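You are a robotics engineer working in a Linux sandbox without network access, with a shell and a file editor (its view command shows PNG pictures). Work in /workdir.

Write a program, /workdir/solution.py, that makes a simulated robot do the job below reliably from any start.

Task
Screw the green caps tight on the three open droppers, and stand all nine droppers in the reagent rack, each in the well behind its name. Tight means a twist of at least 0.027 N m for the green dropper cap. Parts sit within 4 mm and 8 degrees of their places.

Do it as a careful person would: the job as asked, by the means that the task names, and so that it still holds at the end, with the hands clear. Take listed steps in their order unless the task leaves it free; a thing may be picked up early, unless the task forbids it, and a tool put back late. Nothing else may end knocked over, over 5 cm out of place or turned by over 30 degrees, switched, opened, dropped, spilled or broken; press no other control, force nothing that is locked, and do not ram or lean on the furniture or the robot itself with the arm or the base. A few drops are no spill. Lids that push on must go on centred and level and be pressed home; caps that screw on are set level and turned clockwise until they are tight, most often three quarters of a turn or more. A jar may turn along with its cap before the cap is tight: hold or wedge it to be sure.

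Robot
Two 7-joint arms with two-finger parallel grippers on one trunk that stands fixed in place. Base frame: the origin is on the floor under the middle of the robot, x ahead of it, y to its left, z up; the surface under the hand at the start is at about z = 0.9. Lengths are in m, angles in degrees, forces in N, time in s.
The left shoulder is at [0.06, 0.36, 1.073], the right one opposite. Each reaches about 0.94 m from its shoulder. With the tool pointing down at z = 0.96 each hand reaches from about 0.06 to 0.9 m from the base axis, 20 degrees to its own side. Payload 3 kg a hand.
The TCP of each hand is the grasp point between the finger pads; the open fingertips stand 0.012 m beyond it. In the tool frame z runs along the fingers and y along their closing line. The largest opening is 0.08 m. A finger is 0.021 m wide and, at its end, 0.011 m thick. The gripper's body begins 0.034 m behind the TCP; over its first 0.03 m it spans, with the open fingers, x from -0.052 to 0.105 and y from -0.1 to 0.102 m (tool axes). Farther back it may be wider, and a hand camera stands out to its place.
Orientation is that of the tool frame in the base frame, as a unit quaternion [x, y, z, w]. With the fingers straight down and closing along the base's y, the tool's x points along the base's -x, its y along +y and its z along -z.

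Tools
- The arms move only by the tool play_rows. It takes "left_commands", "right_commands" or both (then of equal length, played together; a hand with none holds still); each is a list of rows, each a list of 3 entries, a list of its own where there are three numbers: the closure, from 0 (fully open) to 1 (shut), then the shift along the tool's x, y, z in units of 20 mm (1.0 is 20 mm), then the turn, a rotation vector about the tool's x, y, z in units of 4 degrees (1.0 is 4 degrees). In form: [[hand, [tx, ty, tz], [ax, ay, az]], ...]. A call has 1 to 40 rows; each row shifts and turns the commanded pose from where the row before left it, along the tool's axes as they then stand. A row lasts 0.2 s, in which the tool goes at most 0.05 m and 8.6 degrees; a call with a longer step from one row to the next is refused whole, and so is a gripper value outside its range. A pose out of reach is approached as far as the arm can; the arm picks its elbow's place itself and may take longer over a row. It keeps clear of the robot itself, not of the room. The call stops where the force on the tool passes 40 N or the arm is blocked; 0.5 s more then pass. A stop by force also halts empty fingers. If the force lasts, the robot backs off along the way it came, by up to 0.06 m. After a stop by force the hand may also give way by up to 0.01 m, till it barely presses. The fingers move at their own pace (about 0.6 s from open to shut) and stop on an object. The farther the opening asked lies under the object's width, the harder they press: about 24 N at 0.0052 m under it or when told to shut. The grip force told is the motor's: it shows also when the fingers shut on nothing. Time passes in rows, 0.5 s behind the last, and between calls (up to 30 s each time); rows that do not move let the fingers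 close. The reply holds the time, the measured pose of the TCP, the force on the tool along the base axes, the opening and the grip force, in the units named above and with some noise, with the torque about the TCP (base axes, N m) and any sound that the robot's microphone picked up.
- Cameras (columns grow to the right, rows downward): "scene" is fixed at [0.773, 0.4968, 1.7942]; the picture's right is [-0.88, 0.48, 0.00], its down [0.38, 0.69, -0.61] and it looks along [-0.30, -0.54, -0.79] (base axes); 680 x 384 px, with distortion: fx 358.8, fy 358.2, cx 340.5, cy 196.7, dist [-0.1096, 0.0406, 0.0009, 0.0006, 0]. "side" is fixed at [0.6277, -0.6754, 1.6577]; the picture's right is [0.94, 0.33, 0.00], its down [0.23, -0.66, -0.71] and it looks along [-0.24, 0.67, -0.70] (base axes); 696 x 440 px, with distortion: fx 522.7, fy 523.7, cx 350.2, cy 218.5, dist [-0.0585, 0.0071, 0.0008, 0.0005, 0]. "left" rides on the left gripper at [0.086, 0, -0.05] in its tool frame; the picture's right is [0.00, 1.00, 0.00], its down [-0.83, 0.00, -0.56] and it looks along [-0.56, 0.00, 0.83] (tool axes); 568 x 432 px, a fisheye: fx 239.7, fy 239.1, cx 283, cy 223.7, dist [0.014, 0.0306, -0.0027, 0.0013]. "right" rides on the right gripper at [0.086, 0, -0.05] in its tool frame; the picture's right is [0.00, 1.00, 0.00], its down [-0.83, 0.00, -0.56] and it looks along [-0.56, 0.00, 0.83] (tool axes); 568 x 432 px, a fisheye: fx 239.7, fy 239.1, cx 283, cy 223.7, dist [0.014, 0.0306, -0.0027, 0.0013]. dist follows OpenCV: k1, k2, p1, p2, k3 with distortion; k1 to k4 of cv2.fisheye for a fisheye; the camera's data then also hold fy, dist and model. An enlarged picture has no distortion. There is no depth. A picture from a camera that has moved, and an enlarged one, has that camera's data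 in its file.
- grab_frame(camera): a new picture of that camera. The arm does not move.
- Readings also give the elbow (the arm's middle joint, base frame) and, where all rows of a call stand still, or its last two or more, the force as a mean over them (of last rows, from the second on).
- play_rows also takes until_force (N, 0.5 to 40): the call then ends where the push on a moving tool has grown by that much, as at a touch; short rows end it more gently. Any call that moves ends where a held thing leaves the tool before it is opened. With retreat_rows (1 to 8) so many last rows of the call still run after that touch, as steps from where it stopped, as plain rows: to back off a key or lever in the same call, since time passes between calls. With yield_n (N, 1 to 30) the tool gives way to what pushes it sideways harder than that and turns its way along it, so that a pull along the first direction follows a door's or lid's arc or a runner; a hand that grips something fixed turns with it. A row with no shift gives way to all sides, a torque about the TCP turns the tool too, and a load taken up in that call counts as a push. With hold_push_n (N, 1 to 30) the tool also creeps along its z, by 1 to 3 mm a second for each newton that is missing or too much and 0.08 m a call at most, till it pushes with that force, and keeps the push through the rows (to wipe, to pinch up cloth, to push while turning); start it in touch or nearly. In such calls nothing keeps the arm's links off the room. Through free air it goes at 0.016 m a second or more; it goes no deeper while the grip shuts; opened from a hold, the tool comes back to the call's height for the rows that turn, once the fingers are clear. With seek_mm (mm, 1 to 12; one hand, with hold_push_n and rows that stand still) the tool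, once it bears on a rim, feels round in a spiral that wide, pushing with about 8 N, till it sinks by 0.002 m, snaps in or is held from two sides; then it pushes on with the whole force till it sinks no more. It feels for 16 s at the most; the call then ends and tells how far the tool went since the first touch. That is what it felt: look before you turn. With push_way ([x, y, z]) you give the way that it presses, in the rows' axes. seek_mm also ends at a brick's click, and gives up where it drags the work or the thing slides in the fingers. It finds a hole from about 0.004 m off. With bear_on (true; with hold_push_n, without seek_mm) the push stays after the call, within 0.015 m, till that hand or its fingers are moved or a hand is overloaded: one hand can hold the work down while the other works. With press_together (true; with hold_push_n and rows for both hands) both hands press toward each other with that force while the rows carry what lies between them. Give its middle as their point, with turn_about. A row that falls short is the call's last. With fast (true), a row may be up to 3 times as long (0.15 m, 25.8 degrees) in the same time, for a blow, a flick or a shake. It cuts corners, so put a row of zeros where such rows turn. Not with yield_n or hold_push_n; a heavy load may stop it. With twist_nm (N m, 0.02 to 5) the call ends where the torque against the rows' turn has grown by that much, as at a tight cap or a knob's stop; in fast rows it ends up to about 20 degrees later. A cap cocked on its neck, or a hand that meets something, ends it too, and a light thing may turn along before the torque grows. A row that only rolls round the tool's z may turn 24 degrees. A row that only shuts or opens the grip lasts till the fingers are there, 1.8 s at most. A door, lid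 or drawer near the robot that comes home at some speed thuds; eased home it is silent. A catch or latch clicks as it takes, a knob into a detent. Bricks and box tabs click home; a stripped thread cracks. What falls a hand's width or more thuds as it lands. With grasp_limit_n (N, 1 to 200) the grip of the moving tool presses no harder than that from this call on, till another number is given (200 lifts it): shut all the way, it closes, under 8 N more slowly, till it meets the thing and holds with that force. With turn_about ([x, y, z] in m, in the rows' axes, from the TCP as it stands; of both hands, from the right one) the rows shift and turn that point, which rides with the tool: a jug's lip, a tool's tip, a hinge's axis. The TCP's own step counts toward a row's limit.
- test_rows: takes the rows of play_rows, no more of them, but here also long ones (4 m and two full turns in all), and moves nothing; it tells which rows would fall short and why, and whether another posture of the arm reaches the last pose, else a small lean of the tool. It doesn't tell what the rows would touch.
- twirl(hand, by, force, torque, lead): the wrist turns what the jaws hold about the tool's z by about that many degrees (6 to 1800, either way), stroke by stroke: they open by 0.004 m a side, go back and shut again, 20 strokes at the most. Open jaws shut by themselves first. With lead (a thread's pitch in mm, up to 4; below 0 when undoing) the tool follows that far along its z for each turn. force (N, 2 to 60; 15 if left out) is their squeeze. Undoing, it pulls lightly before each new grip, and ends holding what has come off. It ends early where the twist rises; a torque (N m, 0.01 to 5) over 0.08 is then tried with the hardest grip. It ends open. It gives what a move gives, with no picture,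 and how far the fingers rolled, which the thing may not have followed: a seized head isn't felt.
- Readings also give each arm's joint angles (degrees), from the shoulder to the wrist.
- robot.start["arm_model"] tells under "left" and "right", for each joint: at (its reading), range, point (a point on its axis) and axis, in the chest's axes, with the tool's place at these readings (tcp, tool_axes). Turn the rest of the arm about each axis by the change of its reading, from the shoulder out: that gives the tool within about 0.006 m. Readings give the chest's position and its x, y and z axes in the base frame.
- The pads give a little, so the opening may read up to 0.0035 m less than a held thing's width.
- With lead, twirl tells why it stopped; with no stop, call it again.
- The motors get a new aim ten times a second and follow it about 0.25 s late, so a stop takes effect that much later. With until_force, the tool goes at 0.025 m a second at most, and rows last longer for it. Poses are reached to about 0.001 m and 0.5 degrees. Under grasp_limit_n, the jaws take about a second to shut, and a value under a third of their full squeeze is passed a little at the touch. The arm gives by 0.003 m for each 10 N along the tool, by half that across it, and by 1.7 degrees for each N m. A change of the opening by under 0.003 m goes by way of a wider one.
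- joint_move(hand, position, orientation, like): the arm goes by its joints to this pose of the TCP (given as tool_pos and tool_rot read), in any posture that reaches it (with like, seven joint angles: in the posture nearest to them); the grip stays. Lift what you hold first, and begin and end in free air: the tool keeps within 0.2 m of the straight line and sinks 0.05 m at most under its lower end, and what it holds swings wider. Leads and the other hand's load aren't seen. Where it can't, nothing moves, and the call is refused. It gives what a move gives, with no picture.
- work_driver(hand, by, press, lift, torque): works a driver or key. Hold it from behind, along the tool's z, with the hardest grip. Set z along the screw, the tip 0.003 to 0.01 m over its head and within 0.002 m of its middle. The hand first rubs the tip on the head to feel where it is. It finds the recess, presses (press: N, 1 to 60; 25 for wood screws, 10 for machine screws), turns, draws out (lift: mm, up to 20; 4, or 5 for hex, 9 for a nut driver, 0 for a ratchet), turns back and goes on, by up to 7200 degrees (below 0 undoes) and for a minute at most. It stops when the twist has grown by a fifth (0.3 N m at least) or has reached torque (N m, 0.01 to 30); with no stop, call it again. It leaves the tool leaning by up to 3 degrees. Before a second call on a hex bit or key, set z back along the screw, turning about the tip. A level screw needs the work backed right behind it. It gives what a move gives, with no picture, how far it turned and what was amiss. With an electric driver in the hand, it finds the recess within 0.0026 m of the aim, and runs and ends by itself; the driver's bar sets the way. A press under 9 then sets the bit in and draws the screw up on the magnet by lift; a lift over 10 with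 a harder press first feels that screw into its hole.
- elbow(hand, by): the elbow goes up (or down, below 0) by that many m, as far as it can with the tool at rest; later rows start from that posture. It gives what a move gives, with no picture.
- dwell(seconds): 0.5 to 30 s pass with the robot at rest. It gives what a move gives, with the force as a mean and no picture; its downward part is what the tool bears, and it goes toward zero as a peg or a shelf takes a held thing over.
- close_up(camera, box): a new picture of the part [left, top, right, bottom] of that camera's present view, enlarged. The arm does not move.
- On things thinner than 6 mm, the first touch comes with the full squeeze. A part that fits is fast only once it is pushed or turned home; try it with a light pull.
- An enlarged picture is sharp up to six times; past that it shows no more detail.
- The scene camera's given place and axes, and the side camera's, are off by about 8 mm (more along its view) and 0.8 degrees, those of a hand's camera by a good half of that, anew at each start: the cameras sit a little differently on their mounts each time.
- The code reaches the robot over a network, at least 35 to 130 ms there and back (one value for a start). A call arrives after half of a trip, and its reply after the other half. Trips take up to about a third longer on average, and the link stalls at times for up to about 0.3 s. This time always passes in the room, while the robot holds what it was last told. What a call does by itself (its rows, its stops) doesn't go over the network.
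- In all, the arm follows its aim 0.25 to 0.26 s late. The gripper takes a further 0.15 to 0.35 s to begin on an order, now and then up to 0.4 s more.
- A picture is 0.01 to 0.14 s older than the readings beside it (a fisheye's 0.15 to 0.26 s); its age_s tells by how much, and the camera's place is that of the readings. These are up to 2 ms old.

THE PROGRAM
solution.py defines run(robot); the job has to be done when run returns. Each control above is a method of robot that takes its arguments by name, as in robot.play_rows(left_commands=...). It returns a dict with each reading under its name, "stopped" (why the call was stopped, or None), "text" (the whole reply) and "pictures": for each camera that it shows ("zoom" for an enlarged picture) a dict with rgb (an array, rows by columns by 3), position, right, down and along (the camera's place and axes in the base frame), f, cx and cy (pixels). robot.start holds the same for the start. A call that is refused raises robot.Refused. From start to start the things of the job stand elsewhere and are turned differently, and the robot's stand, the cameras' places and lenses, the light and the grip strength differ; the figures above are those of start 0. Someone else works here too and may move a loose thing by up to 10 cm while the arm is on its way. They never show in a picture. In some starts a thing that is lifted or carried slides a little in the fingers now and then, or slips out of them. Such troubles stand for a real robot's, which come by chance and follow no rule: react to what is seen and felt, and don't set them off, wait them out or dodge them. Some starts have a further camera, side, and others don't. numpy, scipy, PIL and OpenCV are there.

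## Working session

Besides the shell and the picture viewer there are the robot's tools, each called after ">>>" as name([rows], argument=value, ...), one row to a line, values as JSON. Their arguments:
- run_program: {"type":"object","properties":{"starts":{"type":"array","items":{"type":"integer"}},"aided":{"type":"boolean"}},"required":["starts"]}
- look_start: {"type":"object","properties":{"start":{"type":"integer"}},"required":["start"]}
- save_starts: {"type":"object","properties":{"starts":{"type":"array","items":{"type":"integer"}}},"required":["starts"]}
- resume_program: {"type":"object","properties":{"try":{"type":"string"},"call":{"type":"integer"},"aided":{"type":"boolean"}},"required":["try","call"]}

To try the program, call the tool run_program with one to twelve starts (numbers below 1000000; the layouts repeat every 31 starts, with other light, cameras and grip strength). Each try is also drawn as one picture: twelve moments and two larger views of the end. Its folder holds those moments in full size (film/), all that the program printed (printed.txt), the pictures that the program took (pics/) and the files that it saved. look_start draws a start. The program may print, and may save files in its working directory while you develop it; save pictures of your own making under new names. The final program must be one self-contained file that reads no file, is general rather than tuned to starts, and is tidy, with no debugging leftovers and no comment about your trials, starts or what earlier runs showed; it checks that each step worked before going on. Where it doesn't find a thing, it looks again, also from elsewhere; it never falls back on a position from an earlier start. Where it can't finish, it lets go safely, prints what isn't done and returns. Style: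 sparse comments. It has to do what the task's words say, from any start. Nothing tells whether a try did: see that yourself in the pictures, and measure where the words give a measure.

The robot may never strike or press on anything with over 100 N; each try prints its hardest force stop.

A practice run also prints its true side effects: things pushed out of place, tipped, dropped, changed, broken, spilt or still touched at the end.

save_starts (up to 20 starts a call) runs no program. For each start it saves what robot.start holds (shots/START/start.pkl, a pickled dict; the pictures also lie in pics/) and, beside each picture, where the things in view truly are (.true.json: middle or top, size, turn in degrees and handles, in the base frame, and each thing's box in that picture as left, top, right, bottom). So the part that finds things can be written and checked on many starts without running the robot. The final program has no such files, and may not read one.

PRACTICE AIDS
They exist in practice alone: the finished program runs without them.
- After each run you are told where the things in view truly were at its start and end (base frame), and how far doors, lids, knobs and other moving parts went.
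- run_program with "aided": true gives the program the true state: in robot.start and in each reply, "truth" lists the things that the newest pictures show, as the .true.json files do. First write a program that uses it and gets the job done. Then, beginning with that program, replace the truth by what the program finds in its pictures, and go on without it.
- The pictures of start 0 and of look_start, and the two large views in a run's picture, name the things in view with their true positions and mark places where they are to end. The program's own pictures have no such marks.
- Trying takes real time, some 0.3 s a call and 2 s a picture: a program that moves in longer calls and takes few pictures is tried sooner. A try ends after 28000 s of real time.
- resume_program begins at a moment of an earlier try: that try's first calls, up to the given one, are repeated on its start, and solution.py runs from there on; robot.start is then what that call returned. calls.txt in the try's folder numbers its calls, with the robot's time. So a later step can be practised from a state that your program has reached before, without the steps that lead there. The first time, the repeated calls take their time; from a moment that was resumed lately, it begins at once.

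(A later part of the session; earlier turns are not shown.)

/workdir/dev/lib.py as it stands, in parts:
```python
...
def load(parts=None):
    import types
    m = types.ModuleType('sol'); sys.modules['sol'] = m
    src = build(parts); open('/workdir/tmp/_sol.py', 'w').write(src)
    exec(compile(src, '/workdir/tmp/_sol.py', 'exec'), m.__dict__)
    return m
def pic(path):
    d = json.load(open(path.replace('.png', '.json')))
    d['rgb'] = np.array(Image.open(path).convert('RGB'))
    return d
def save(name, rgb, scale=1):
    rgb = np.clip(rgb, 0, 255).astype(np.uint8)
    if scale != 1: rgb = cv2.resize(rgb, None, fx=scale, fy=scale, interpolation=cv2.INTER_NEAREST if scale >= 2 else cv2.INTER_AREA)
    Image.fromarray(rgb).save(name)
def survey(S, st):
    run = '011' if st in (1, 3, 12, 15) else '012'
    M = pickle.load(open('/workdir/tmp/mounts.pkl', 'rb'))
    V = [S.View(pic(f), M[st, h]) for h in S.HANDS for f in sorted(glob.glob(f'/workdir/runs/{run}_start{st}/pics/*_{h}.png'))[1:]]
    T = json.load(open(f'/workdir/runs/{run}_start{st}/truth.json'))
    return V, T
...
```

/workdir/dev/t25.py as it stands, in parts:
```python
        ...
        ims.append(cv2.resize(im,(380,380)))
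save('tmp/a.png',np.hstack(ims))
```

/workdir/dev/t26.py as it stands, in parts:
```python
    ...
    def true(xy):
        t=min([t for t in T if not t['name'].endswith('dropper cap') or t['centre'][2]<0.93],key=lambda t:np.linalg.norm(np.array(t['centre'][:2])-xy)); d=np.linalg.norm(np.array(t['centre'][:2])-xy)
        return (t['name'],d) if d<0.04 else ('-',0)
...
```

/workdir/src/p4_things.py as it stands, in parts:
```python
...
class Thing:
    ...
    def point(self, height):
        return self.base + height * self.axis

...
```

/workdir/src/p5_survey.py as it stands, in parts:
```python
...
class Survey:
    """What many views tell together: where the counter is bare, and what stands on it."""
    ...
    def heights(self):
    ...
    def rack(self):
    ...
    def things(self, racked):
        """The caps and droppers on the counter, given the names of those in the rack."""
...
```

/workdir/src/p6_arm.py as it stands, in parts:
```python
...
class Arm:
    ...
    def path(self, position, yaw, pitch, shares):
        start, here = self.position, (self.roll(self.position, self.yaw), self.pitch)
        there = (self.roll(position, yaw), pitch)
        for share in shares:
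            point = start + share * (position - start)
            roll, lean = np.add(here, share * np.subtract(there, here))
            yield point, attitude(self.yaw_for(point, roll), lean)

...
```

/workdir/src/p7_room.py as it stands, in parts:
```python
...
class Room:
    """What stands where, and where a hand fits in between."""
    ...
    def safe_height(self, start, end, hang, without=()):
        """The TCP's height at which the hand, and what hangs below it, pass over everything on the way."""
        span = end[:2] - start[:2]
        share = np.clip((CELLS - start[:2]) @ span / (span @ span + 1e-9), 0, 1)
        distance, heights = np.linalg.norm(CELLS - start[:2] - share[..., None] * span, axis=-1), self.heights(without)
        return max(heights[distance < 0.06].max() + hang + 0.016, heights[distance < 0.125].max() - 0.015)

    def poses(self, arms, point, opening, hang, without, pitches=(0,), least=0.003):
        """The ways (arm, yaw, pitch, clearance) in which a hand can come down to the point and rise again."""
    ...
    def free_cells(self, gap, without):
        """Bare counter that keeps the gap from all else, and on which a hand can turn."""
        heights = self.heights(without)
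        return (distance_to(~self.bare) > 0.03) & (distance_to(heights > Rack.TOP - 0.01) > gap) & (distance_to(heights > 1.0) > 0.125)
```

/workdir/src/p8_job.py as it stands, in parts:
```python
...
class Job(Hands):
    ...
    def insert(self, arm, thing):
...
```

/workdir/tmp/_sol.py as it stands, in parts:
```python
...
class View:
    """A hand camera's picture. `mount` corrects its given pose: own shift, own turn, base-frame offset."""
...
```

```bash
cd /workdir; cat src/p8*.py; cat dev/mk.py dev/lib.py dev/e10.py
```

```text
# Where the left hand looks from (x, y, yaw, pitch); the right one's poses are mirrored.
LOOKOUTS = [((0.44, 0.08, 0, 0), (0.44, 0.36, 0, 0)), ((0.46, 0.38, 10, 0), (0.44, 0.08, 0, 0)),
            ((0.64, 0.42, 30, 0), (0.62, 0.08, 70, 10)), ((0.62, 0.08, 70, 0), (0.62, 0.38, 60, 0)),
            ((0.68, 0.08, -10, 0), (0.68, 0.36, -10, 0)), ((0.68, 0.36, -90, 0), (0.68, 0.08, -90, 0)),
            ((0.76, 0.32, -170, -10), (0.74, 0.06, -170, -15)), ((0.74, 0.06, -170, -15), (0.76, 0.32, -170, -10)),
            ((0.54, 0.18, -140, 0), (0.54, 0.28, -140, 0))]
LOOKOUT_HEIGHT = 1.17
PITCHES = (0, -10, -20, -30, -40, 10, 20, 30)
WORKPLACE = np.array([0.40, 0.16])
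WELL_FLOOR = 0.904
FINGERS = 0.012


class Hands:
    """Looking, picking up and putting down."""

    def __init__(self, robot):
        self.link = Link(robot)
        self.arms = self.link.arms
        self.room = self.active = self.held = None
        self.calibrated = False

    def look_around(self, variant):
        """Pictures from all over the counter; each variant takes them from somewhat other places."""
        views, tools = {arm: [] for arm in self.arms}, {arm: [] for arm in self.arms}
        shift, turn = (0.025 * heading(120 * variant) - [0.015, 0], 12 * (-1) ** variant) if variant else (0, 0)
        for arm in self.arms:
            self.rise(arm, LOOKOUT_HEIGHT)
        if self.active:
            self.park(self.active)
        for pair in LOOKOUTS:
            self.link.move({arm: (at(np.add((x, y), shift) * [1, arm.side], LOOKOUT_HEIGHT), (yaw + turn) * arm.side, pitch)
                            for arm, (x, y, yaw, pitch) in zip(self.arms, pair)})
            for arm in self.arms:
                views[arm].append(arm.view())
                tools[arm].append((arm.position, arm.axes))
        self.link.move({arm: self.parking(arm) for arm in self.arms})
        if not self.calibrated:
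            for arm in self.arms:
                mount = calibrate(views[arm], tools[arm])
                if mount is None:
                    raise Trouble(f'the {arm.hand} camera could not be calibrated')
                arm.mount = mount
            self.calibrated = True
        return Survey([view for arm in self.arms for view in views[arm]])

    @staticmethod
    def parking(arm):
        return np.array([0.36, 0.56 * arm.side, 1.24]), 0, 0

    def park(self, arm):
        self.rise(arm, 1.13)
        self.link.move({arm: self.parking(arm)})
        self.active = None

    def rise(self, arm, z):
        """Goes up to z; what is out of reach up there is made up by coming nearer."""
        if arm.position[2] < z - 0.004:
            goal = at(arm.position, z)
            goal[:2] += min(arm.slack(goal, arm.yaw, arm.pitch), 0) * unit((goal - arm.shoulder)[:2]) * (z > 1.12)
            self.link.move({arm: (goal, arm.yaw, arm.pitch)}, step=0.03)

    def hover(self, arm, point, yaw, pitch=0.0):
        """Brings the hand over the point, as low as is safe."""
        if self.active not in (None, arm):
            self.park(self.active)
        self.active = arm
        hang = max(FINGERS, arm.position[2] - self.carried(arm).base[2]) if self.held else FINGERS
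        low = max(self.room.safe_height(point, point, hang, [self.held]), point[2])
        way = max(self.room.safe_height(arm.position, point, hang, [self.held]), low)
        self.rise(arm, way)
        self.link.move({arm: (at(point, way), yaw, pitch)}, step=0.04 if self.held else 0.06)
        if way > low + 0.01:
            self.link.move({arm: (at(point, low), yaw, pitch)}, step=0.03)

    def carried(self, arm):
        """The held thing, brought up to date with the hand's pose."""
        thing = self.held
        offset, axis, side = self.hold
        thing.base, thing.axis, thing.side = arm.position + arm.axes @ offset, arm.axes @ axis, side + arm.yaw
        return thing

    def note_hold(self, arm, thing):
        self.held = thing
        self.hold = (thing.base - arm.position) @ arm.axes, thing.axis @ arm.axes, thing.side - arm.yaw

    def check_grip(self, arm, thing):
        if not -0.005 < arm.width - 2 * thing.grip_radius < 0.005:
            raise Trouble(f'the {thing} is not in the fingers')

    def inspect(self, arm, thing, earlier=()):
        """Finds a thing on the counter again, from close by."""
        view = arm.zoom(thing.point(thing.height / 2), thing.height / 2 + 0.012)
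        before = thing.base
        thing.locate([*earlier, view])
        print('DBG inspect', thing, ((thing.base - before) * 1000).round(1), round(thing.score, 2), round(thing.coloured(view), 2))
        if thing.score < 0.3 or (thing.kind != 'open' and thing.coloured(view) < 0.6):
            raise Trouble(f'the {thing} is no longer there')
        return view

    def inspect_held(self, arm):
        """Finds how the held thing sits in the fingers."""
        thing = self.carried(arm)
        self.check_grip(arm, thing)
        view = arm.zoom(thing.point(thing.height / 2), thing.height / 2 + 0.014)
        closing, before = arm.axes[:, 1], thing.base
        shifts = [0.003 * np.cross(closing, thing.axis), 0.008 * thing.axis, 0.001 * closing]
        thing.base, thing.axis, thing.score = fit([view], thing.shape, thing.base, thing.axis, shifts, [0.15 * closing], thing.grip_height)
        print('DBG held', thing, ((thing.base - before) @ arm.axes * 1000).round(1), np.degrees(thing.axis @ attitude(arm.yaw, 0))[:2].round(1), round(thing.score, 2))
        self.note_hold(arm, thing)

    @staticmethod
    def opening(thing):
        return 2 * thing.grip_radius + 0.014

    def best(self, poses, liking=lambda arm, yaw, pitch: 0):
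        """The roomiest pose; of equals, the most upright and the least trouble."""
        def merit(pose):
            arm, yaw, pitch, room = pose
            return min(room, 0.012) - 0.0001 * abs(pitch) - 0.002 * bool(pitch) + 0.0005 * (arm is self.active) + liking(*pose[:3])
        return max(poses, key=merit) if poses else None

    def grasp_for(self, thing, arms, pitches=PITCHES):
        poses = self.room.poses(arms, thing.point(thing.grip_height), self.opening(thing), thing.grip_height, [thing], pitches)
        return self.best(poses, lambda arm, yaw, pitch: -4e-6 * abs(arm.roll(thing.base, yaw) - arm.roll(arm.position, arm.yaw)))

    def grasp(self, thing, pose):
        arm, yaw, pitch, room = pose
        print('DBG grasp', thing, arm.hand, yaw, pitch, round(room, 4), self.link.reading['time_s'])
        self.hover(arm, thing.point(thing.height + 0.025), yaw, pitch)
        arm.open_to(self.opening(thing))
        self.inspect(arm, thing)
        grip = thing.point(thing.grip_height)
        arm.settle(at(grip, arm.position[2]), yaw, pitch)
        for z in (grip[2] + 0.024, grip[2]):
            if arm.lower(z):
                raise Trouble(f'the hand met something over the {thing}')
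            arm.settle(at(grip, z), yaw, pitch, 0.0015)
        arm.open_to(0)
        self.check_grip(arm, thing)
        thing.base = thing.base + arm.axes[:, 1] * ((arm.position - grip) @ arm.axes[:, 1])
        self.note_hold(arm, thing)
        return arm

    def tool_for(self, arm, base, yaw):
        """The TCP's place and pitch that stand the held thing upright on `base`."""
        offset, axis, _ = self.hold
        pitch = np.degrees(np.arctan2(axis[0], -axis[2]))
        return base - attitude(yaw, pitch) @ offset, pitch

    def bring(self, arm, base, yaw):
        """Carries the held thing over the place."""
        point, pitch = self.tool_for(arm, base, yaw)
        self.hover(arm, point, yaw, pitch)
        self.inspect_held(arm)

    def align(self, arm, base, yaw, tolerance=0.001):
        """Lowers the held thing through free air till it hangs at `base`."""
        point, pitch = self.tool_for(arm, base, yaw)
        if arm.position[2] > point[2] + 0.003:
            arm.settle(at(point, arm.position[2]), yaw, pitch)
            if arm.lower(point[2]):
                raise Trouble(f'the {self.held} met something')
        arm.settle(point, yaw, pitch, tolerance)

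    def yaw_at(self, arm, base, liking):
        """The best yaw for setting the held thing down there."""
        thing = self.held
        pitch = self.tool_for(arm, base, 0)[1]
        poses = self.room.poses([arm], base + thing.grip_height * UP, self.opening(thing), thing.grip_height, [thing], [pitch], 0.0)
        if not poses:
            raise Trouble(f'there is no room to set down the {thing}')
        return self.best(poses, lambda arm, yaw, pitch: -2e-5 * abs(wrap(yaw - liking)))[1]

    def release(self, arm):
        thing = self.carried(arm)
        thing.axis = UP
        self.held = None
        arm.open_to(self.opening(thing))
        self.rise(arm, thing.point(thing.height + 0.025)[2])

    def free_spot(self, near, gap, thing):
        """The nearest bare place that both hands reach from straight above."""
        free = self.room.free_cells(gap, [thing])
        for arm in self.arms:
            distance = np.linalg.norm(CELLS - arm.shoulder[:2], axis=-1)
            free &= (distance < 0.73) & (distance > 0.32)
        if not free.any():
            raise Trouble(f'there is no free place for the {thing}')
        spots = CELLS[free]
        return at(spots[np.argmin(np.linalg.norm(spots - near[:2], axis=1))], TABLE)

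    def set_down(self, arm, spot):
        thing = self.held
        swing = wrap(arm.yaw_for(spot, 0) - arm.yaw_for(arm.position, 0))
        yaw = self.yaw_at(arm, spot, arm.yaw + swing)
        self.bring(arm, spot, yaw)
        self.align(arm, spot + 0.006 * UP, yaw)
        touched = arm.lower(arm.position[2] - 0.014, 0.001, 2.5)
        print('DBG set down', touched, self.carried(arm).base.round(4))
        if not touched:
            raise Trouble(f'the {thing} does not stand on the counter')
        self.release(arm)
        thing.base[2] = TABLE

    def relocate(self, thing, near=WORKPLACE, gap=0.07, pose=None):
        pose = pose or self.grasp_for(thing, self.arms)
        if not pose:
            raise Trouble(f'no hand gets at the {thing}')
        spot = self.free_spot(near, gap, thing)
        self.set_down(self.grasp(thing, pose), spot)


class Job(Hands):
    def __init__(self, robot):
        super().__init__(robot)
        self.rack = None
        self.racked, self.aimed = {}, set()
        self.things, self.unsure = [], False

    def survey(self, variant):
        survey = self.look_around(variant)
        rack = survey.rack()
        if rack is None:
            raise Trouble('the rack is not to be seen')
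        rack.names = self.rack and self.rack.names
        self.rack, self.racked = rack, {}
        for name in self.aimed:
            print('DBG hole', name, round(survey.hole_depth(rack.well(name)), 2))
            if survey.hole_depth(rack.well(name)) < 0.35:
                self.racked[name] = Thing('capped', NAMES[name], at(rack.well(name), WELL_FLOOR))
                survey.explain(self.racked[name])
        known, self.things = self.things, survey.things(self.racked)
        for thing in self.things:
            thing.tight = thing.colour != 'green' or not self.unsure
            for old in known:
                if (old.kind, old.colour) == (thing.kind, thing.colour) and np.linalg.norm(old.base - thing.base) < 0.004:
                    thing.name, thing.tight = old.name, old.tight

        self.room = Room(survey, rack, self.things + list(self.racked.values()))
        if not rack.names:
            self.read_rack()

    def read_rack(self):
        rack = self.rack
        arm = min(self.arms, key=lambda arm: np.linalg.norm(arm.shoulder[:2] - rack.centre))
        self.hover(arm, rack.points(np.array([0.05, 0])) + 0.16 * UP, wrap(rack.angle))
        scores = np.array([rack.read(arm.zoom(rack.points(well + Rack.LABEL), 0.033), index) for index, well in enumerate(Rack.WELLS)])
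        wells, names = linear_sum_assignment(-scores)
        print('DBG rack', names, scores[wells, names].round(2), np.sort(scores)[:, -2].round(2))
        if scores[wells, names].min() < 0.4:
            raise Trouble('the names on the rack cannot be read')
        rack.names = [list(NAMES)[index] for index in names]

    def of_kind(self, kind):
        return [thing for thing in self.things if thing.kind == kind]

    def forget(self, thing):
        self.things.remove(thing)
        self.room.things.remove(thing)

    def take_cap(self, bottle):
        """Picks up a cap from straight above; one that only a leaning hand gets at is brought nearer first."""
        options = [(self.grasp_for(cap, self.arms), cap) for cap in self.of_kind('cap')]
        pose = self.best([pose for pose, _ in options if pose])
        if not pose:
            caps = self.of_kind('cap')
            in_way = min((thing for thing in self.things if thing.kind != 'cap'), key=lambda thing: min(thing.distance(cap.base[:2]) for cap in caps))
            self.relocate(in_way)
            return self.take_cap(bottle)
        cap = next(cap for option, cap in options if option is pose)
        if pose[2]:
            self.relocate(cap, bottle.base, 0.06, pose)
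            pose = self.grasp_for(cap, self.arms, [0])
            if not pose:
                raise Trouble(f'no hand gets at the {cap}')
        return self.grasp(cap, pose)

    def seat(self, arm, bottle):
        """Sets the held cap on the bottle's neck; one that lands on the neck's rim is lifted and set anew."""
        yaw = arm.yaw_for(bottle.base, -45 * arm.side + 145)
        for _ in range(3):
            self.bring(arm, bottle.point(0.097), yaw - 90)
            views = [self.inspect(arm, bottle)]
            self.bring(arm, bottle.point(0.097), yaw)
            self.inspect(arm, bottle, views)
            for miss in (0, 0.0008, -0.0008):
                self.align(arm, bottle.point(0.0715) + at(miss * heading(yaw), 0), yaw, 0.0003)
                before = self.carried(arm).base - bottle.base
                touched = arm.lower(arm.position[2] - 0.016, 0.001, 3.0)
                rim = self.carried(arm).base - bottle.base
                print('DBG seat', touched, (before * 1000).round(1), (rim * 1000).round(1), arm.read('wrist_force'))
                if touched and rim[2] < 0.0645:
                    return
                arm.shift(UP * (0.0715 - rim[2]))
        raise Trouble(f'the cap does not go onto the {bottle}')

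    def twist(self, arm, degrees, step, push):
        """Turns clockwise while pressing the bottle onto the counter; tells how far, and whether it met the tight stop."""
        start = arm.roll(arm.position, arm.yaw)
        count = min(int(degrees / step), 36)
        centre = [*self.hold[0][:2], 0.0]
        reply = arm.play([arm.row()] * 4 + [arm.row(turn=(0, 0, step))] * count, hold_push_n=push, twist_nm=0.04, turn_about=centre)
        turned = start - arm.roll(arm.position, arm.yaw)
        print('DBG twist', round(turned), reply['stopped'], arm.position.round(4), arm.read('wrist_force'), arm.read('wrist_torque'))
        return turned, bool(reply['stopped'])

    def regrip(self, arm, bottle):
        yaw = arm.yaw_for(bottle.base, -45 * arm.side + 100)
        axis = arm.position + arm.axes @ [*self.hold[0][:2], 0]
        grip = at(axis, bottle.point(bottle.grip_height)[2])
        arm.open_to(self.opening(bottle))
        self.link.move({arm: (grip, yaw, 0)})
        arm.settle(grip, yaw, 0, 0.0005)
        arm.open_to(0)
        self.check_grip(arm, bottle)
        self.hold = np.zeros(3), self.hold[1], 0

    def tighten(self, arm, bottle):
        total, stops = 0, 0
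        while total < 1100:
            left = arm.roll(arm.position, arm.yaw) + 45 * arm.side + 148
            if left < 40:
                self.regrip(arm, bottle)
                continue
            turned, stopped = self.twist(arm, left, 7 if total < 100 else 4, 13 if total < 500 else 20)
            total += max(turned, 10)
            stops = (stops if turned < 25 else 0) + 1 if stopped else 0
            if stops == 2:
                break
        arm.open_to(self.opening(bottle))
        self.rise(arm, bottle.point(bottle.height + 0.025)[2])
        view = self.inspect(arm, bottle)
        body = fit([view], BODY, bottle.base, UP, [(0.002, 0, 0), (0, 0.002, 0)])[0]
        gap = fit([view], cap_shape(RIM_HEIGHT), body, UP, [0.005 * UP, 0.001 * arm.axes[:, 1]])[0][2] - body[2]
        print('DBG tight', total, stops, round(gap * 1000, 1))
        if stops < 2:
            raise Trouble(f'the cap of the {bottle} does not get tight')
        bottle.tight = True
        self.unsure = not all(thing.tight for thing in self.of_kind('capped'))

    def cap_all(self):
        for bottle in self.of_kind('capped'):
            if not bottle.tight:
                self.clear_for_turning(bottle)
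                arm = self.grasp(bottle, self.grasp_for(bottle, self.arms, [0]))
                self.held = None
                self.tighten(arm, bottle)
        bottles = sorted(self.of_kind('open'), key=lambda thing: thing.base[0])
        for bottle in bottles:
            self.clear_for_turning(bottle)
        for bottle in bottles[:len(self.of_kind('cap'))]:
            arm = self.take_cap(bottle)
            self.seat(arm, bottle)
            self.forget(self.held)
            self.held, self.unsure, bottle.tight = None, True, False
            bottle.become('capped')
            self.tighten(arm, bottle)

    def clear_for_turning(self, bottle):
        if np.linalg.norm(self.free_spot(bottle.base, 0.055, bottle) - bottle.base) > 0.003:
            self.relocate(bottle)

    def identify(self, thing):
        """Reads the dropper's name, going round it as far as needed."""
        given = set(self.racked) | {other.name for other in self.things}
        names = [name for name in NAMES if NAMES[name] == thing.colour and name not in given]
        if len(names) == 1:
            thing.name = names[0]
        views, tried = [], []
        while not thing.name and len(views) < 5:
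            options = []
            for side in thing.side + np.arange(-180, 180, 10):
                point = at(thing.base[:2] + 0.025 * heading(side), 1.025)
                cost = abs(wrap(side - thing.side)) + sum(max(0, 90 - 3 * abs(wrap(side - old))) + 60 * (abs(wrap(side - old)) < 60) * (len(views) > 1) for old in tried)
                options += [(cost + 25 * (arm is not self.arms[1]), index, side, point) for index, arm in enumerate(self.arms)
                            if arm.slack(point + 0.02 * UP, side + 180) > 0.004]
            if not options:
                return
            _, index, side, point = min(options, key=lambda option: option[0])
            self.hover(self.arms[index], point, side + 180)
            views.append(self.inspect(self.arms[index], thing))
            tried.append(side)
            name = thing.read(views[-1], [name for name in NAMES if NAMES[name] == thing.colour])
            thing.name = name if name in names else None
            side, band = thing.label_side(views)
            print('DBG side', thing.side, tried[-1], side, round(band, 3))
            thing.side = side if band > 0.03 else thing.side + 120

    def insert(self, arm, thing):
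        rack = self.rack
        yaw = self.yaw_at(arm, at(rack.well(thing.name), WELL_FLOOR), rack.angle)
        self.bring(arm, rack.well(thing.name), yaw)
        before = rack.well(thing.name)
        score = rack.register([arm.view()], 0.0007, 0.007, np.arange(-2, 2.1, 0.5))
        print('DBG register', round(score, 2), ((rack.well(thing.name) - before) * 1000).round(1), yaw)
        if score < 0.4:
            raise Trouble('the rack is not where it was')
        self.aimed.add(thing.name)
        self.align(arm, rack.well(thing.name) + 0.005 * UP, yaw, 0.0006)
        touched = arm.lower(arm.position[2] - 0.04, 0.002, 5.0)
        print('DBG insert', touched, ((self.carried(arm).base - at(rack.well(thing.name), TABLE)) * 1000).round(1), arm.read('wrist_force'))
        if self.carried(arm).base[2] > WELL_FLOOR + 0.004:
            reply = arm.play([arm.row()] * 3, hold_push_n=6, seek_mm=4)
            print('DBG seek', reply['stopped'], ((self.carried(arm).base - at(rack.well(thing.name), TABLE)) * 1000).round(1), arm.read('wrist_force'))
        if self.carried(arm).base[2] > WELL_FLOOR + 0.012:
            raise Trouble(f'the {thing} does not go into its well')
        self.release(arm)
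        self.things.remove(thing)
        self.racked[thing.name] = thing

    def rack_all(self):
        arm = min(self.arms, key=lambda arm: np.linalg.norm(arm.shoulder[:2] - self.rack.centre))
        for thing in sorted(self.of_kind('capped'), key=lambda thing: thing.base[0]):
            if self.grasp_for(thing, [arm], [0]):
                self.identify(thing)
            pose = thing.name and self.grasp_for(thing, [arm], [0])
            if not pose:
                self.relocate(thing)
                self.identify(thing)
                pose = self.grasp_for(thing, [arm], [0])
            if not (thing.name and pose):
                raise Trouble(f'the {thing} cannot be told or taken')
            self.insert(self.grasp(thing, pose), thing)

    def make_safe(self):
        """Sets down what is held, and leaves the hands open."""
        arm = self.active
        if self.held:
            try:
                self.check_grip(arm, self.held)
                self.set_down(arm, self.free_spot(WORKPLACE, 0.07, self.held))
            except Trouble as trouble:
                print(trouble)
        self.held = None
        if arm:
            arm.open_to(0.036)

    def undone(self):
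        return [name for name in NAMES if name not in self.racked]


def run(robot):
    job = Job(robot)
    for attempt in range(4):
        try:
            job.survey(attempt)
            if not job.undone():
                print('All nine droppers stand in the rack.')
                return
            job.cap_all()
            if not job.of_kind('open'):
                job.rack_all()
        except Trouble as trouble:
            print('Trouble:', trouble)
            job.make_safe()
    print('Not done:', job.undone())
import sys
sys.path.insert(0,'/workdir/dev')
from lib import build
parts=sys.argv[1].split(',') if sys.argv[1]!='all' else None
src=build(parts)
for f in sys.argv[2:]: src+='\n\n'+open(f).read()
open('/workdir/solution.py','w').write(src)
compile(src,'solution.py','exec')
import glob, json, os, sys, pickle, time
import numpy as np, cv2
from PIL import Image
def build(parts=None):
    files = sorted(glob.glob('/workdir/src/p*.py'))
    if parts: files = [f for f in files if os.path.basename(f)[:2] in parts]
    return ''.join(open(f).read() for f in files)
def load(parts=None):
    import types
    m = types.ModuleType('sol'); sys.modules['sol'] = m
    src = build(parts); open('/workdir/tmp/_sol.py', 'w').write(src)
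    exec(compile(src, '/workdir/tmp/_sol.py', 'exec'), m.__dict__)
    return m
def pic(path):
    d = json.load(open(path.replace('.png', '.json')))
    d['rgb'] = np.array(Image.open(path).convert('RGB'))
    return d
def save(name, rgb, scale=1):
    rgb = np.clip(rgb, 0, 255).astype(np.uint8)
    if scale != 1: rgb = cv2.resize(rgb, None, fx=scale, fy=scale, interpolation=cv2.INTER_NEAREST if scale >= 2 else cv2.INTER_AREA)
    Image.fromarray(rgb).save(name)
def survey(S, st):
    run = '011' if st in (1, 3, 12, 15) else '012'
    M = pickle.load(open('/workdir/tmp/mounts.pkl', 'rb'))
    V = [S.View(pic(f), M[st, h]) for h in S.HANDS for f in sorted(glob.glob(f'/workdir/runs/{run}_start{st}/pics/*_{h}.png'))[1:]]
    T = json.load(open(f'/workdir/runs/{run}_start{st}/truth.json'))
    return V, T
SETS = (0, 1, 3, 5, 9, 12, 15, 18, 22, 27)
import json, pickle, time
def run(robot):
    job = Job(robot); truth = {}
    call = job.link.call
    def spy(name, **a):
        r = call(name, **a)
        for t in r.get('truth', []): truth[(t['name'], tuple(t['centre']))] = t
        return r
    job.link.call = spy
    t0 = time.time()
    try: job.survey(0)
    except Trouble as e: print('Trouble', e)
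    json.dump(list(truth.values()), open('truth.json', 'w')); pickle.dump({a.hand: a.mount for a in job.arms}, open('mount.pkl', 'wb'))
    out = []
    for t in job.things:
        d = min((np.linalg.norm(np.array(q['centre'][:2]) - t.base[:2]), q['name']) for q in truth.values() if 'dropper' in q['name'])
        p = job.grasp_for(t, job.arms)
        out.append(f"{t.kind[:4]}{t.colour[0]} e{d[0]*1000:.1f} s{t.score:.2f} " + (f"{p[0].hand[0]}{p[2]} r{p[3]*1000:.0f}" if p else 'NONE'))
    print(len(out), '; '.join(out), round(time.time() - t0), job.link.reading['time_s'])
```

```bash
cd /workdir; ls runs/014_start10 runs/014_start10/pics | head -60; cat runs/014_start10/printed.txt; python3 -c "
import json
T=json.load(open('runs/014_start10/truth.json'))
for t in T: print(t['name'], t['centre'], t.get('size'))
"
```

```text
runs/014_start10:
calls.txt
film
film.png
mount.pkl
pics
printed.txt
solution.py
truth.json

runs/014_start10/pics:
000_left.json
000_left.png
000_right.json
000_right.png
000_scene.json
000_scene.png
000_side.json
000_side.png
002_left.json
002_left.png
003_right.json
003_right.png
006_left.json
006_left.png
007_right.json
007_right.png
009_left.json
009_left.png
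010_right.json
010_right.png
013_left.json
013_left.png
014_right.json
014_right.png
016_left.json
016_left.png
017_right.json
017_right.png
020_left.json
020_left.png
021_right.json
021_right.png
023_left.json
023_left.png
024_right.json
024_right.png
027_left.json
027_left.png
028_right.json
028_right.png
030_left.json
030_left.png
031_right.json
031_right.png
036_zoom.json
036_zoom.png
037_zoom.json
037_zoom.png
038_zoom.json
DBG calib 881 0.225 [ 3.37  0.15 -0.54  0.18 -0.6   0.18]
DBG calib 949 0.141 [ 1.95  2.79 -4.97 -0.12 -0.22 -0.09]
DBG rack [0 1 2 3 4 5 6 7 8] [0.75 0.81 0.89 0.87 0.89 0.79 0.79 0.77 0.87] [0.38 0.7  0.68 0.71 0.64 0.6  0.68 0.68 0.67]
12 cappy e0.5 s0.55 r0 r11; cappy e0.7 s0.54 r0 r28; cappb e0.5 s0.61 r0 r28; cappb e0.2 s0.59 r0 r25; cappb e0.7 s0.58 l0 r21; cappr e0.4 s0.57 l0 r26; capg e0.7 s0.72 NONE; capg e0.2 s0.70 NONE; capg e0.2 s0.61 NONE; openg e0.3 s0.73 l0 r41; openg e0.3 s0.53 l0 r37; openg e0.7 s0.50 r0 r21 444 63.7
thiosulfate dropper [0.64, 0.36, 0.941] [0.026, 0.026, 0.081]
alkalinity dye dropper [0.667, 0.28, 0.941] [0.026, 0.026, 0.081]
acid titrant dropper [0.641, 0.109, 0.94] [0.026, 0.026, 0.081]
dpd buffer dropper [0.557, -0.114, 0.94] [0.026, 0.026, 0.081]
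dpd dye dropper [0.628, -0.003, 0.94] [0.026, 0.026, 0.081]
phenol red dropper [0.701, 0.053, 0.94] [0.026, 0.026, 0.081]
calcium buffer dropper [0.759, 0.111, 0.94] [0.026, 0.026, 0.081]
calcium dye dropper [0.626, -0.102, 0.94] [0.026, 0.026, 0.081]
edta titrant dropper [0.739, -0.097, 0.94] [0.026, 0.026, 0.081]
green dropper cap [0.801, 0.28, 0.913] [0.021, 0.021, 0.027]
green dropper cap [0.796, 0.237, 0.913] [0.021, 0.021, 0.027]
green dropper cap [0.81, 0.109, 0.913] [0.021, 0.021, 0.027]
chlorine comparator [0.528, 0.054, 0.947] [0.068, 0.038, 0.094]
photometer vial [0.53, -0.24, 0.936] [0.025, 0.025, 0.072]
yellow dropper cap [0.628, -0.003, 0.971] [0.021, 0.021, 0.027]
yellow dropper cap [0.557, -0.114, 0.971] [0.021, 0.021, 0.027]
blue dropper cap [0.626, -0.102, 0.971] [0.021, 0.021, 0.027]
photometer vial [0.54, -0.17, 0.936] [0.025, 0.025, 0.072]
reagent rack [0.368, -0.16, 0.915] [0.292, 0.132, 0.03]
spa sample bottle cap [0.75, 0.56, 1.023] [0.039, 0.039, 0.016]
red dropper cap [0.701, 0.053, 0.971] [0.021, 0.021, 0.027]
read button [0.68, -0.395, 0.966] None
power button [0.68, -0.345, 0.966] None
zero button [0.68, -0.302, 0.966] None
blue dropper cap [0.739, -0.097, 0.971] [0.021, 0.021, 0.027]
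chlorine standard bottle cap [0.9, 0.35, 1.068] [0.039, 0.039, 0.016]
distilled water bottle cap [0.9, 0.47, 1.068] [0.039, 0.039, 0.016]
photometer lid [0.751, -0.26, 0.991] None
blue dropper cap [0.759, 0.111, 0.971] [0.021, 0.021, 0.027]
spare paper towel [0.34, -0.63, 0.9] None
pH comparator [0.572, 0.544, 0.947] [0.068, 0.038, 0.094]
sample cup [0.53, 0.7, 0.939] [0.062, 0.062, 0.078]
tablet tub [0.56, -0.68, 0.93] [0.112, 0.109, 0.06]
```

View /workdir/runs/014_start10/film.png

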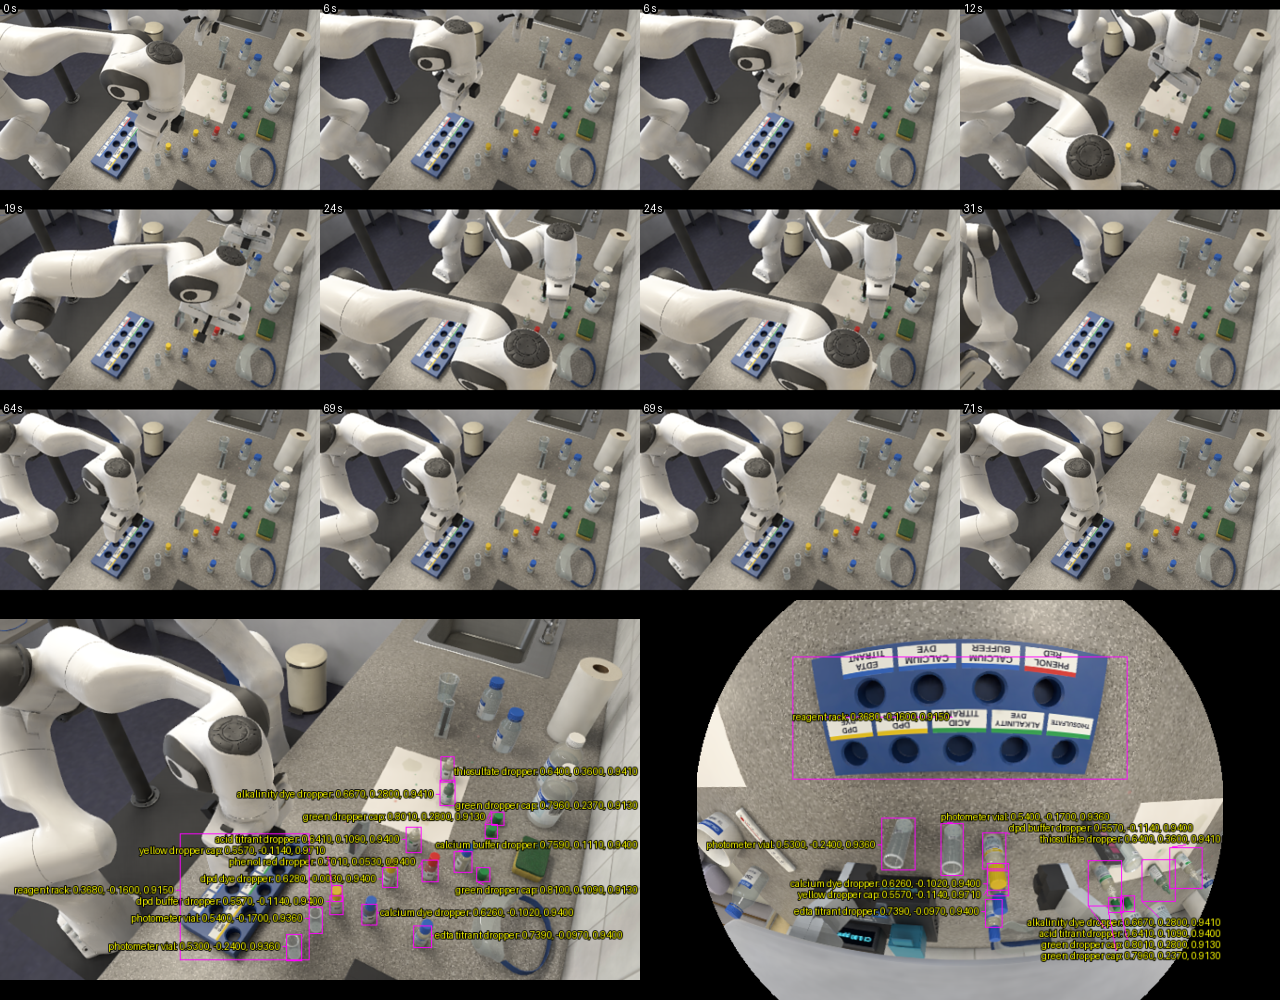

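```bash
cd /workdir; cat >> dev/lib.py <<'EOF'
SETS14 = (2,4,6,7,8,10,11,13,14,16,17)
def survey14(S, st):
    d = f'/workdir/runs/014_start{st}'
    M = pickle.load(open(d + '/mount.pkl', 'rb'))
    V = [S.View(pic(f), M[h]) for h in S.HANDS for f in sorted(glob.glob(f'{d}/pics/*_{h}.png'))[1:10]]
    return V, json.load(open(d + '/truth.json'))
def anysurvey(S, st):
    return survey14(S, st) if st in SETS14 else survey(S, st)
class FakeLink:
    def __init__(s, S):
        start = pickle.load(open(sorted(glob.glob('/workdir/shots/*/start.pkl'))[0], 'rb'))
        class R: pass
        s.robot = R(); s.robot.start = start; s.reading = start
        s.arms = [S.Arm(s, h) for h in S.HANDS]
EOF
cat > dev/t30.py <<'EOF'
import sys; sys.path.insert(0,'/workdir/dev')
from lib import *
import cProfile, pstats
S=load()
V,T=survey14(S,10)
pr=cProfile.Profile(); pr.enable()
t=time.time(); sv=S.Survey(V); print('survey',time.time()-t)
t=time.time(); rack=sv.rack(); print('rack',time.time()-t)
t=time.time(); things=sv.things({}); print('things',time.time()-t)
t=time.time(); room=S.Room(sv,rack,things); print('room',time.time()-t)
L=FakeLink(S)
t=time.time(); p=room.poses(L.arms, things[0].point(0.078), 0.035, 0.078,[things[0]],S.PITCHES); print('poses',time.time()-t)
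t=time.time(); room.safe_height(np.array([0.4,0,1]),np.array([0.7,0,1]),0.012); print('safe',time.time()-t)
t=time.time(); room.free_cells(0.05,[]); print('free',time.time()-t)
pr.disable(); pstats.Stats(pr).sort_stats('tottime').print_stats(14)
EOF
python3 dev/t30.py | cut -c1-150; nproc
```

```text
survey 8.356353998184204
rack 1.7370631694793701
things 8.954235315322876
room 2.034189462661743
poses 0.8952395915985107
safe 0.17134356498718262
free 0.18982720375061035
         396297 function calls (394607 primitive calls) in 22.341 seconds

   Ordered by: internal time
   List reduced from 417 to 14 due to restriction <14>

   ncalls  tottime  percall  cumtime  percall filename:lineno(function)
    13991    4.585    0.000    4.585    0.000 {method 'reduce' of 'numpy.ufunc' objects}
     3602    2.942    0.001    4.821    0.001 /workdir/tmp/_sol.py:67(project)
     1764    1.369    0.001    1.369    0.001 {warpAffine}
      608    1.294    0.002    3.066    0.005 /workdir/tmp/_sol.py:202(slopes)
      903    1.065    0.001    1.065    0.001 {GaussianBlur}
        1    0.821    0.821    8.356    8.356 /workdir/tmp/_sol.py:456(__init__)
     7898    0.723    0.000    0.723    0.000 {built-in method numpy.array}
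     1216    0.636    0.001    0.636    0.001 {Sobel}
      256    0.509    0.002    1.307    0.005 /workdir/tmp/_sol.py:256(chroma)
     7965    0.480    0.000    0.480    0.000 {method 'astype' of 'numpy.ndarray' objects}
       58    0.414    0.007    0.725    0.012 /workdir/tmp/_sol.py:311(distance)
     1812    0.384    0.000    0.384    0.000 {remap}
      423    0.328    0.001    0.328    0.001 {method 'copy' of 'numpy.ndarray' objects}


2
```

```bash
cd /workdir; cat > dev/cache2.py <<'EOF'
import sys; sys.path.insert(0,'/workdir/dev')
from lib import *
S=load()
out={}
for st in [int(a) for a in sys.argv[2:]]:
    V,T=anysurvey(S,st)
    sv=S.Survey(V); rack=sv.rack(); things=sv.things({}); room=S.Room(sv,rack,things)
    out[st]=(room,T,np.clip(np.exp(sv.plan)*110,0,255).astype(np.uint8))
pickle.dump(out,open(sys.argv[1],'wb'))
EOF
(python3 dev/cache2.py tmp/roomsA.pkl 2 4 6 7 8 10 11 13 14 16 17 & sleep 1; python3 dev/cache2.py tmp/roomsB.pkl 0 1 3 5 9 12 15 18 22 27; wait)
cat > dev/t31.py <<'EOF'
import sys; sys.path.insert(0,'/workdir/dev')
from lib import *
S=load(); L=FakeLink(S)
R={**pickle.load(open('tmp/roomsA.pkl','rb')),**pickle.load(open('tmp/roomsB.pkl','rb'))}
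for st,(room,T,plan) in sorted(R.items()):
    o=[]
    for cap in [t for t in room.things if t.kind=='cap']:
        s=f'({cap.base[0]:.2f},{cap.base[1]:.2f})'
        for without in ([cap]+[t for t in room.things if t.kind=='open'], list(room.things)):
            P=room.poses(L.arms,cap.point(0.021),0.035,0.021,without,S.PITCHES,-0.02)
            if P:
                p=max(P,key=lambda p:min(p[3],0.012)-1e-4*abs(p[2])); s+=f' {p[0].hand[0]}{p[2]}/{p[3]*1000:.0f}'
            else: s+=' none'
        o.append(s)
    print(st,' | '.join(o))
EOF
python3 dev/t31.py
```

```text
0 (0.78,0.20) l-30/6 l-30/6 | (0.73,0.11) l10/8 l10/8 | (0.81,0.09) l30/7 l30/7
1 (0.83,0.13) l-30/3 l-30/3 | (0.73,0.28) l10/7 l10/7 | (0.68,0.00) r0/-8 l0/-4
2 (0.64,0.35) l0/6 l0/6 | (0.82,0.13) l30/9 l-40/10 | (0.76,0.06) l10/5 l0/5
3 (0.76,0.15) l0/11 l0/11 | (0.77,0.23) l0/6 l0/6 | (0.77,0.00) l20/11 l10/14
4 (0.79,0.18) l0/18 l0/18 | (0.73,0.13) l0/12 l0/12 | (0.82,0.03) l30/-0 l30/8
5 (0.83,0.19) l20/2 l20/2 | (0.78,0.13) l0/12 l0/12 | (0.76,0.02) l10/6 l10/9
6 (0.82,0.04) l20/11 l20/11 | (0.82,0.14) l20/2 l20/2 | (0.76,0.22) l0/13 l0/13
7 (0.81,0.19) l-40/9 l-40/9 | (0.76,0.11) l20/8 l20/8 | (0.74,0.04) l0/8 l0/15
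8 (0.78,-0.11) r10/4 r10/4 | (0.74,0.20) l0/14 l0/14 | (0.75,-0.06) r0/11 r0/17
9 (0.88,0.03) l-40/2 l-40/2 | (0.79,0.00) l20/6 l20/6 | (0.79,0.13) l30/3 l30/3
10 (0.80,0.24) l0/-2 l0/-2 | (0.80,0.28) l0/-2 l0/-2 | (0.81,0.11) l20/-10 l30/2
11 (0.72,0.29) l0/13 l0/13 | (0.76,0.17) l0/10 l0/10 | (0.79,0.04) l30/-7 l30/3
12 (0.75,0.22) l0/13 l0/13 | (0.79,0.32) l0/2 l0/2 | (0.78,0.09) l20/-0 l-30/8
13 (0.85,0.27) l20/4 l20/4 | (0.84,0.17) l20/2 l20/2 | (0.83,0.10) l20/5 l20/5
14 (0.80,0.26) l20/11 l20/11 | (0.86,0.33) l20/2 l20/2 | (0.76,0.10) l30/-1 l0/1
15 (0.77,0.16) l-10/5 l-10/5 | (0.75,0.08) l0/1 l0/1 | (0.71,-0.06) r0/3 l0/14
16 (0.87,0.20) l30/3 l30/3 | (0.88,0.13) l-30/2 l-30/2 | (0.82,0.14) l10/4 l10/4
17 (0.79,0.21) l-20/8 l-20/8 | (0.82,0.08) l20/4 l20/4 | (0.73,0.14) l0/14 l0/14
18 (0.83,-0.05) l-40/4 l-40/4 | (0.82,0.06) l-40/4 l-40/4 | (0.73,-0.02) l20/13 l0/12
22 (0.79,0.14) l0/13 l0/13 | (0.83,-0.05) r-30/-12 l-40/5 | (0.86,0.07) l-40/7 l-40/11
27 (0.79,0.23) l0/2 l0/2 | (0.85,-0.04) l-40/4 l-40/6 | (0.79,0.11) l20/5 l20/5
```

```bash
cd /workdir; cat > dev/t32.py <<'EOF'
import sys; sys.path.insert(0,'/workdir/dev')
from lib import *
S=load(); L=FakeLink(S)
R={**pickle.load(open('tmp/roomsA.pkl','rb')),**pickle.load(open('tmp/roomsB.pkl','rb'))}
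tiles=[]
for st in [int(a) for a in sys.argv[1:]]:
    room,T,plan=R[st]
    h=room.heights()
    col=cv2.applyColorMap(np.clip((h-0.9)/0.19*255,0,255).astype(np.uint8),cv2.COLORMAP_JET)[...,::-1]
    im=np.where((h>0.9)[...,None],0.65*col+0.35*plan,plan)
    both=np.vstack([x[170:,180:560][::-1,::-1] for x in (plan,im)]).astype(np.uint8)
    both=cv2.resize(both,None,fx=1.3,fy=1.3)
    cv2.putText(both,str(st),(5,20),0,0.7,(255,255,0),2)
    tiles.append(both)
save('tmp/a.png',np.vstack([np.hstack(tiles[i:i+3]) for i in range(0,len(tiles),3)]))
EOF
python3 dev/t32.py 10 1 13 16 9 14
```

```text
(no output)
```

View /workdir/tmp/a.png

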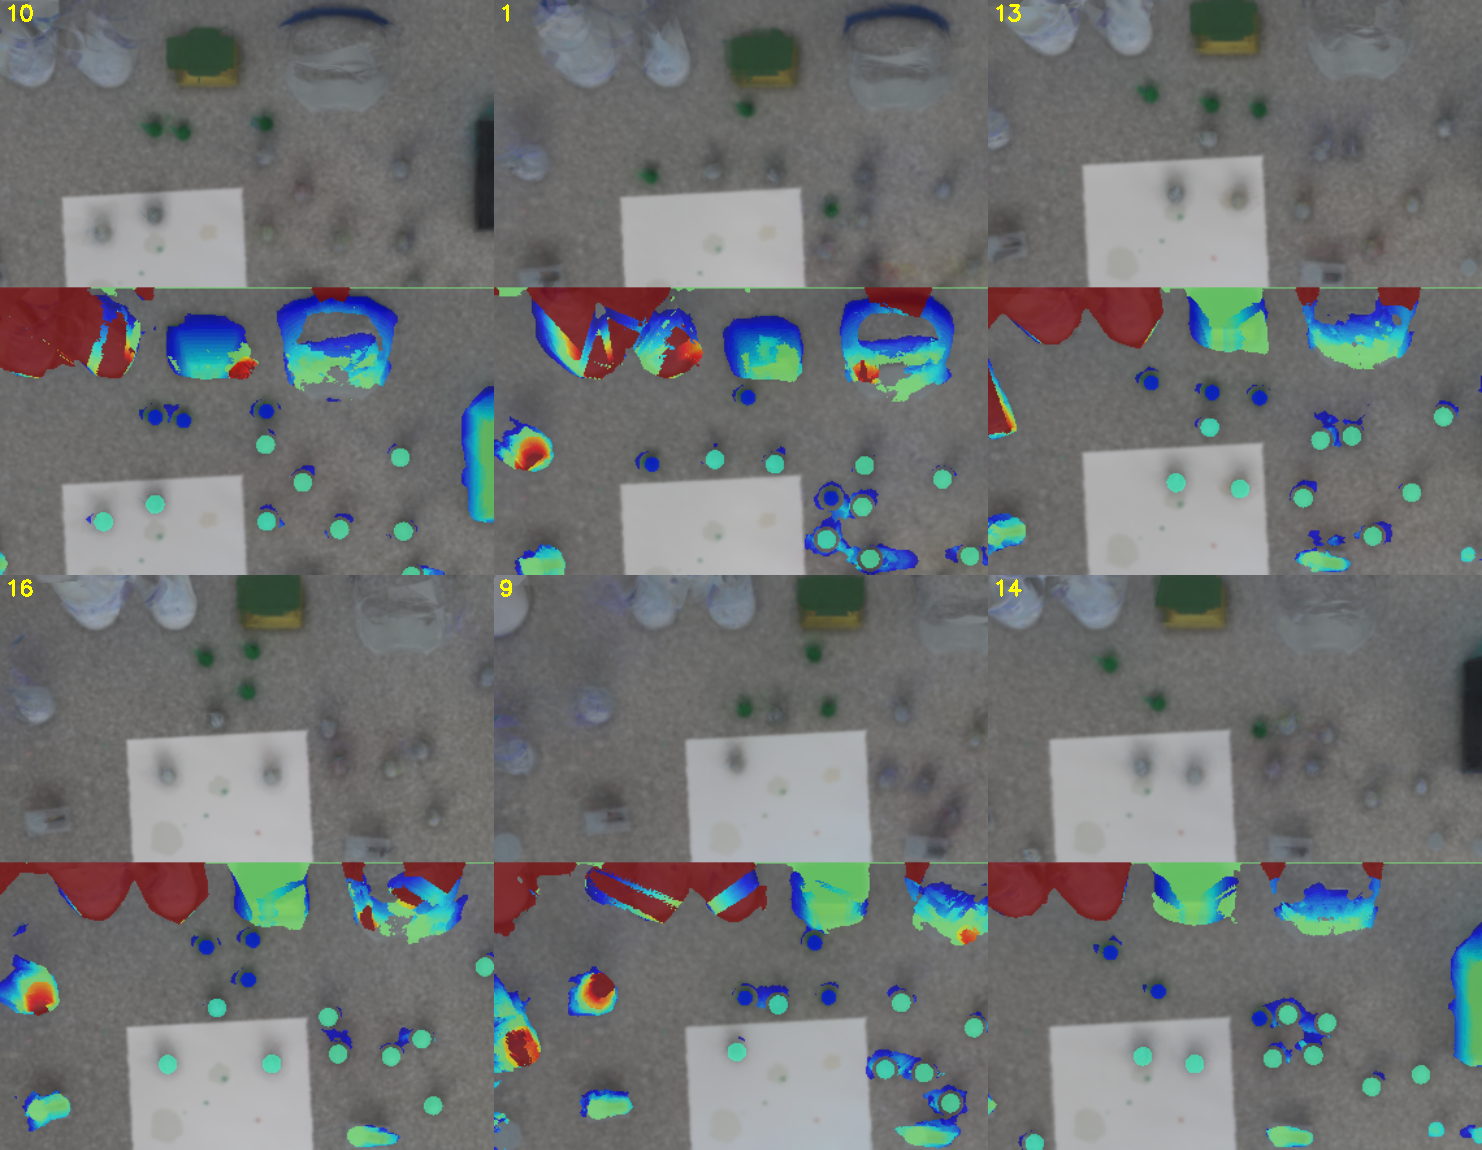

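```bash
cd /workdir; python3 - <<'EOF'
import json,glob,collections
D=collections.defaultdict(set)
for f in glob.glob('shots/*/pics/*.true.json')+glob.glob('shots/*/*.true.json')+glob.glob('runs/01[124]*/truth.json'):
    T=json.load(open(f))
    if isinstance(T,dict): T=T.get('things',T)
    for t in T:
        c=t.get('centre') or t.get('top')
        if t.get('size') and 'dropper' not in t['name']: D[t['name'],tuple(t['size'])].add(tuple(np for np in c))
import numpy as np
for k,v in sorted(D.items()):
    v=np.array(list(v)); print(k, v.min(0), v.max(0))
EOF
ls shots | head -40
```

```text
('chlorine comparator', (0.068, 0.038, 0.094)) [ 0.528 -0.146  0.947] [0.578 0.054 0.947]
('chlorine standard bottle cap', (0.039, 0.039, 0.016)) [0.9   0.15  1.068] [0.95  0.35  1.068]
('distilled water bottle cap', (0.039, 0.039, 0.016)) [0.9   0.27  1.068] [0.95  0.47  1.068]
('pH comparator', (0.068, 0.038, 0.094)) [0.572 0.344 0.947] [0.622 0.544 0.947]
('photometer vial', (0.025, 0.025, 0.072)) [ 0.53  -0.44   0.936] [ 0.59  -0.17   0.936]
('pool sample bottle cap', (0.039, 0.039, 0.016)) [0.67  0.48  1.023] [0.72  0.63  1.023]
('reagent rack', (0.292, 0.132, 0.03)) [ 0.368 -0.36   0.915] [ 0.418 -0.16   0.915]
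('sample cup', (0.062, 0.062, 0.078)) [0.53  0.5   0.939] [0.58  0.7   0.939]
('spa sample bottle', (0.058, 0.058, 0.128)) [0.75  0.36  0.964] [0.75  0.36  0.964]
('spa sample bottle cap', (0.039, 0.039, 0.016)) [0.75  0.36  1.023] [0.8   0.56  1.023]
('tablet tub', (0.112, 0.109, 0.06)) [ 0.56 -0.68  0.93] [ 0.61 -0.68  0.93]
0
1
10
11
12
13
14
15
16
17
18
19
2
20
21
22
23
24
25
26
27
28
29
3
30
4
5
6
7
8
9
```

```bash
cd /workdir; python3 - <<'EOF'
import sys; sys.path.insert(0,'dev')
from lib import *
fs=sorted(glob.glob('runs/014_start16/pics/*_left.png'))[1:10]+sorted(glob.glob('runs/014_start16/pics/*_right.png'))[1:10]
ims=[np.array(Image.open(fs[i]).convert('RGB')) for i in (4,5,6,7,14,15)]
save('tmp/a.png',np.vstack([np.hstack(ims[:3]),np.hstack(ims[3:])]))
EOF
```

```text
(no output)
```

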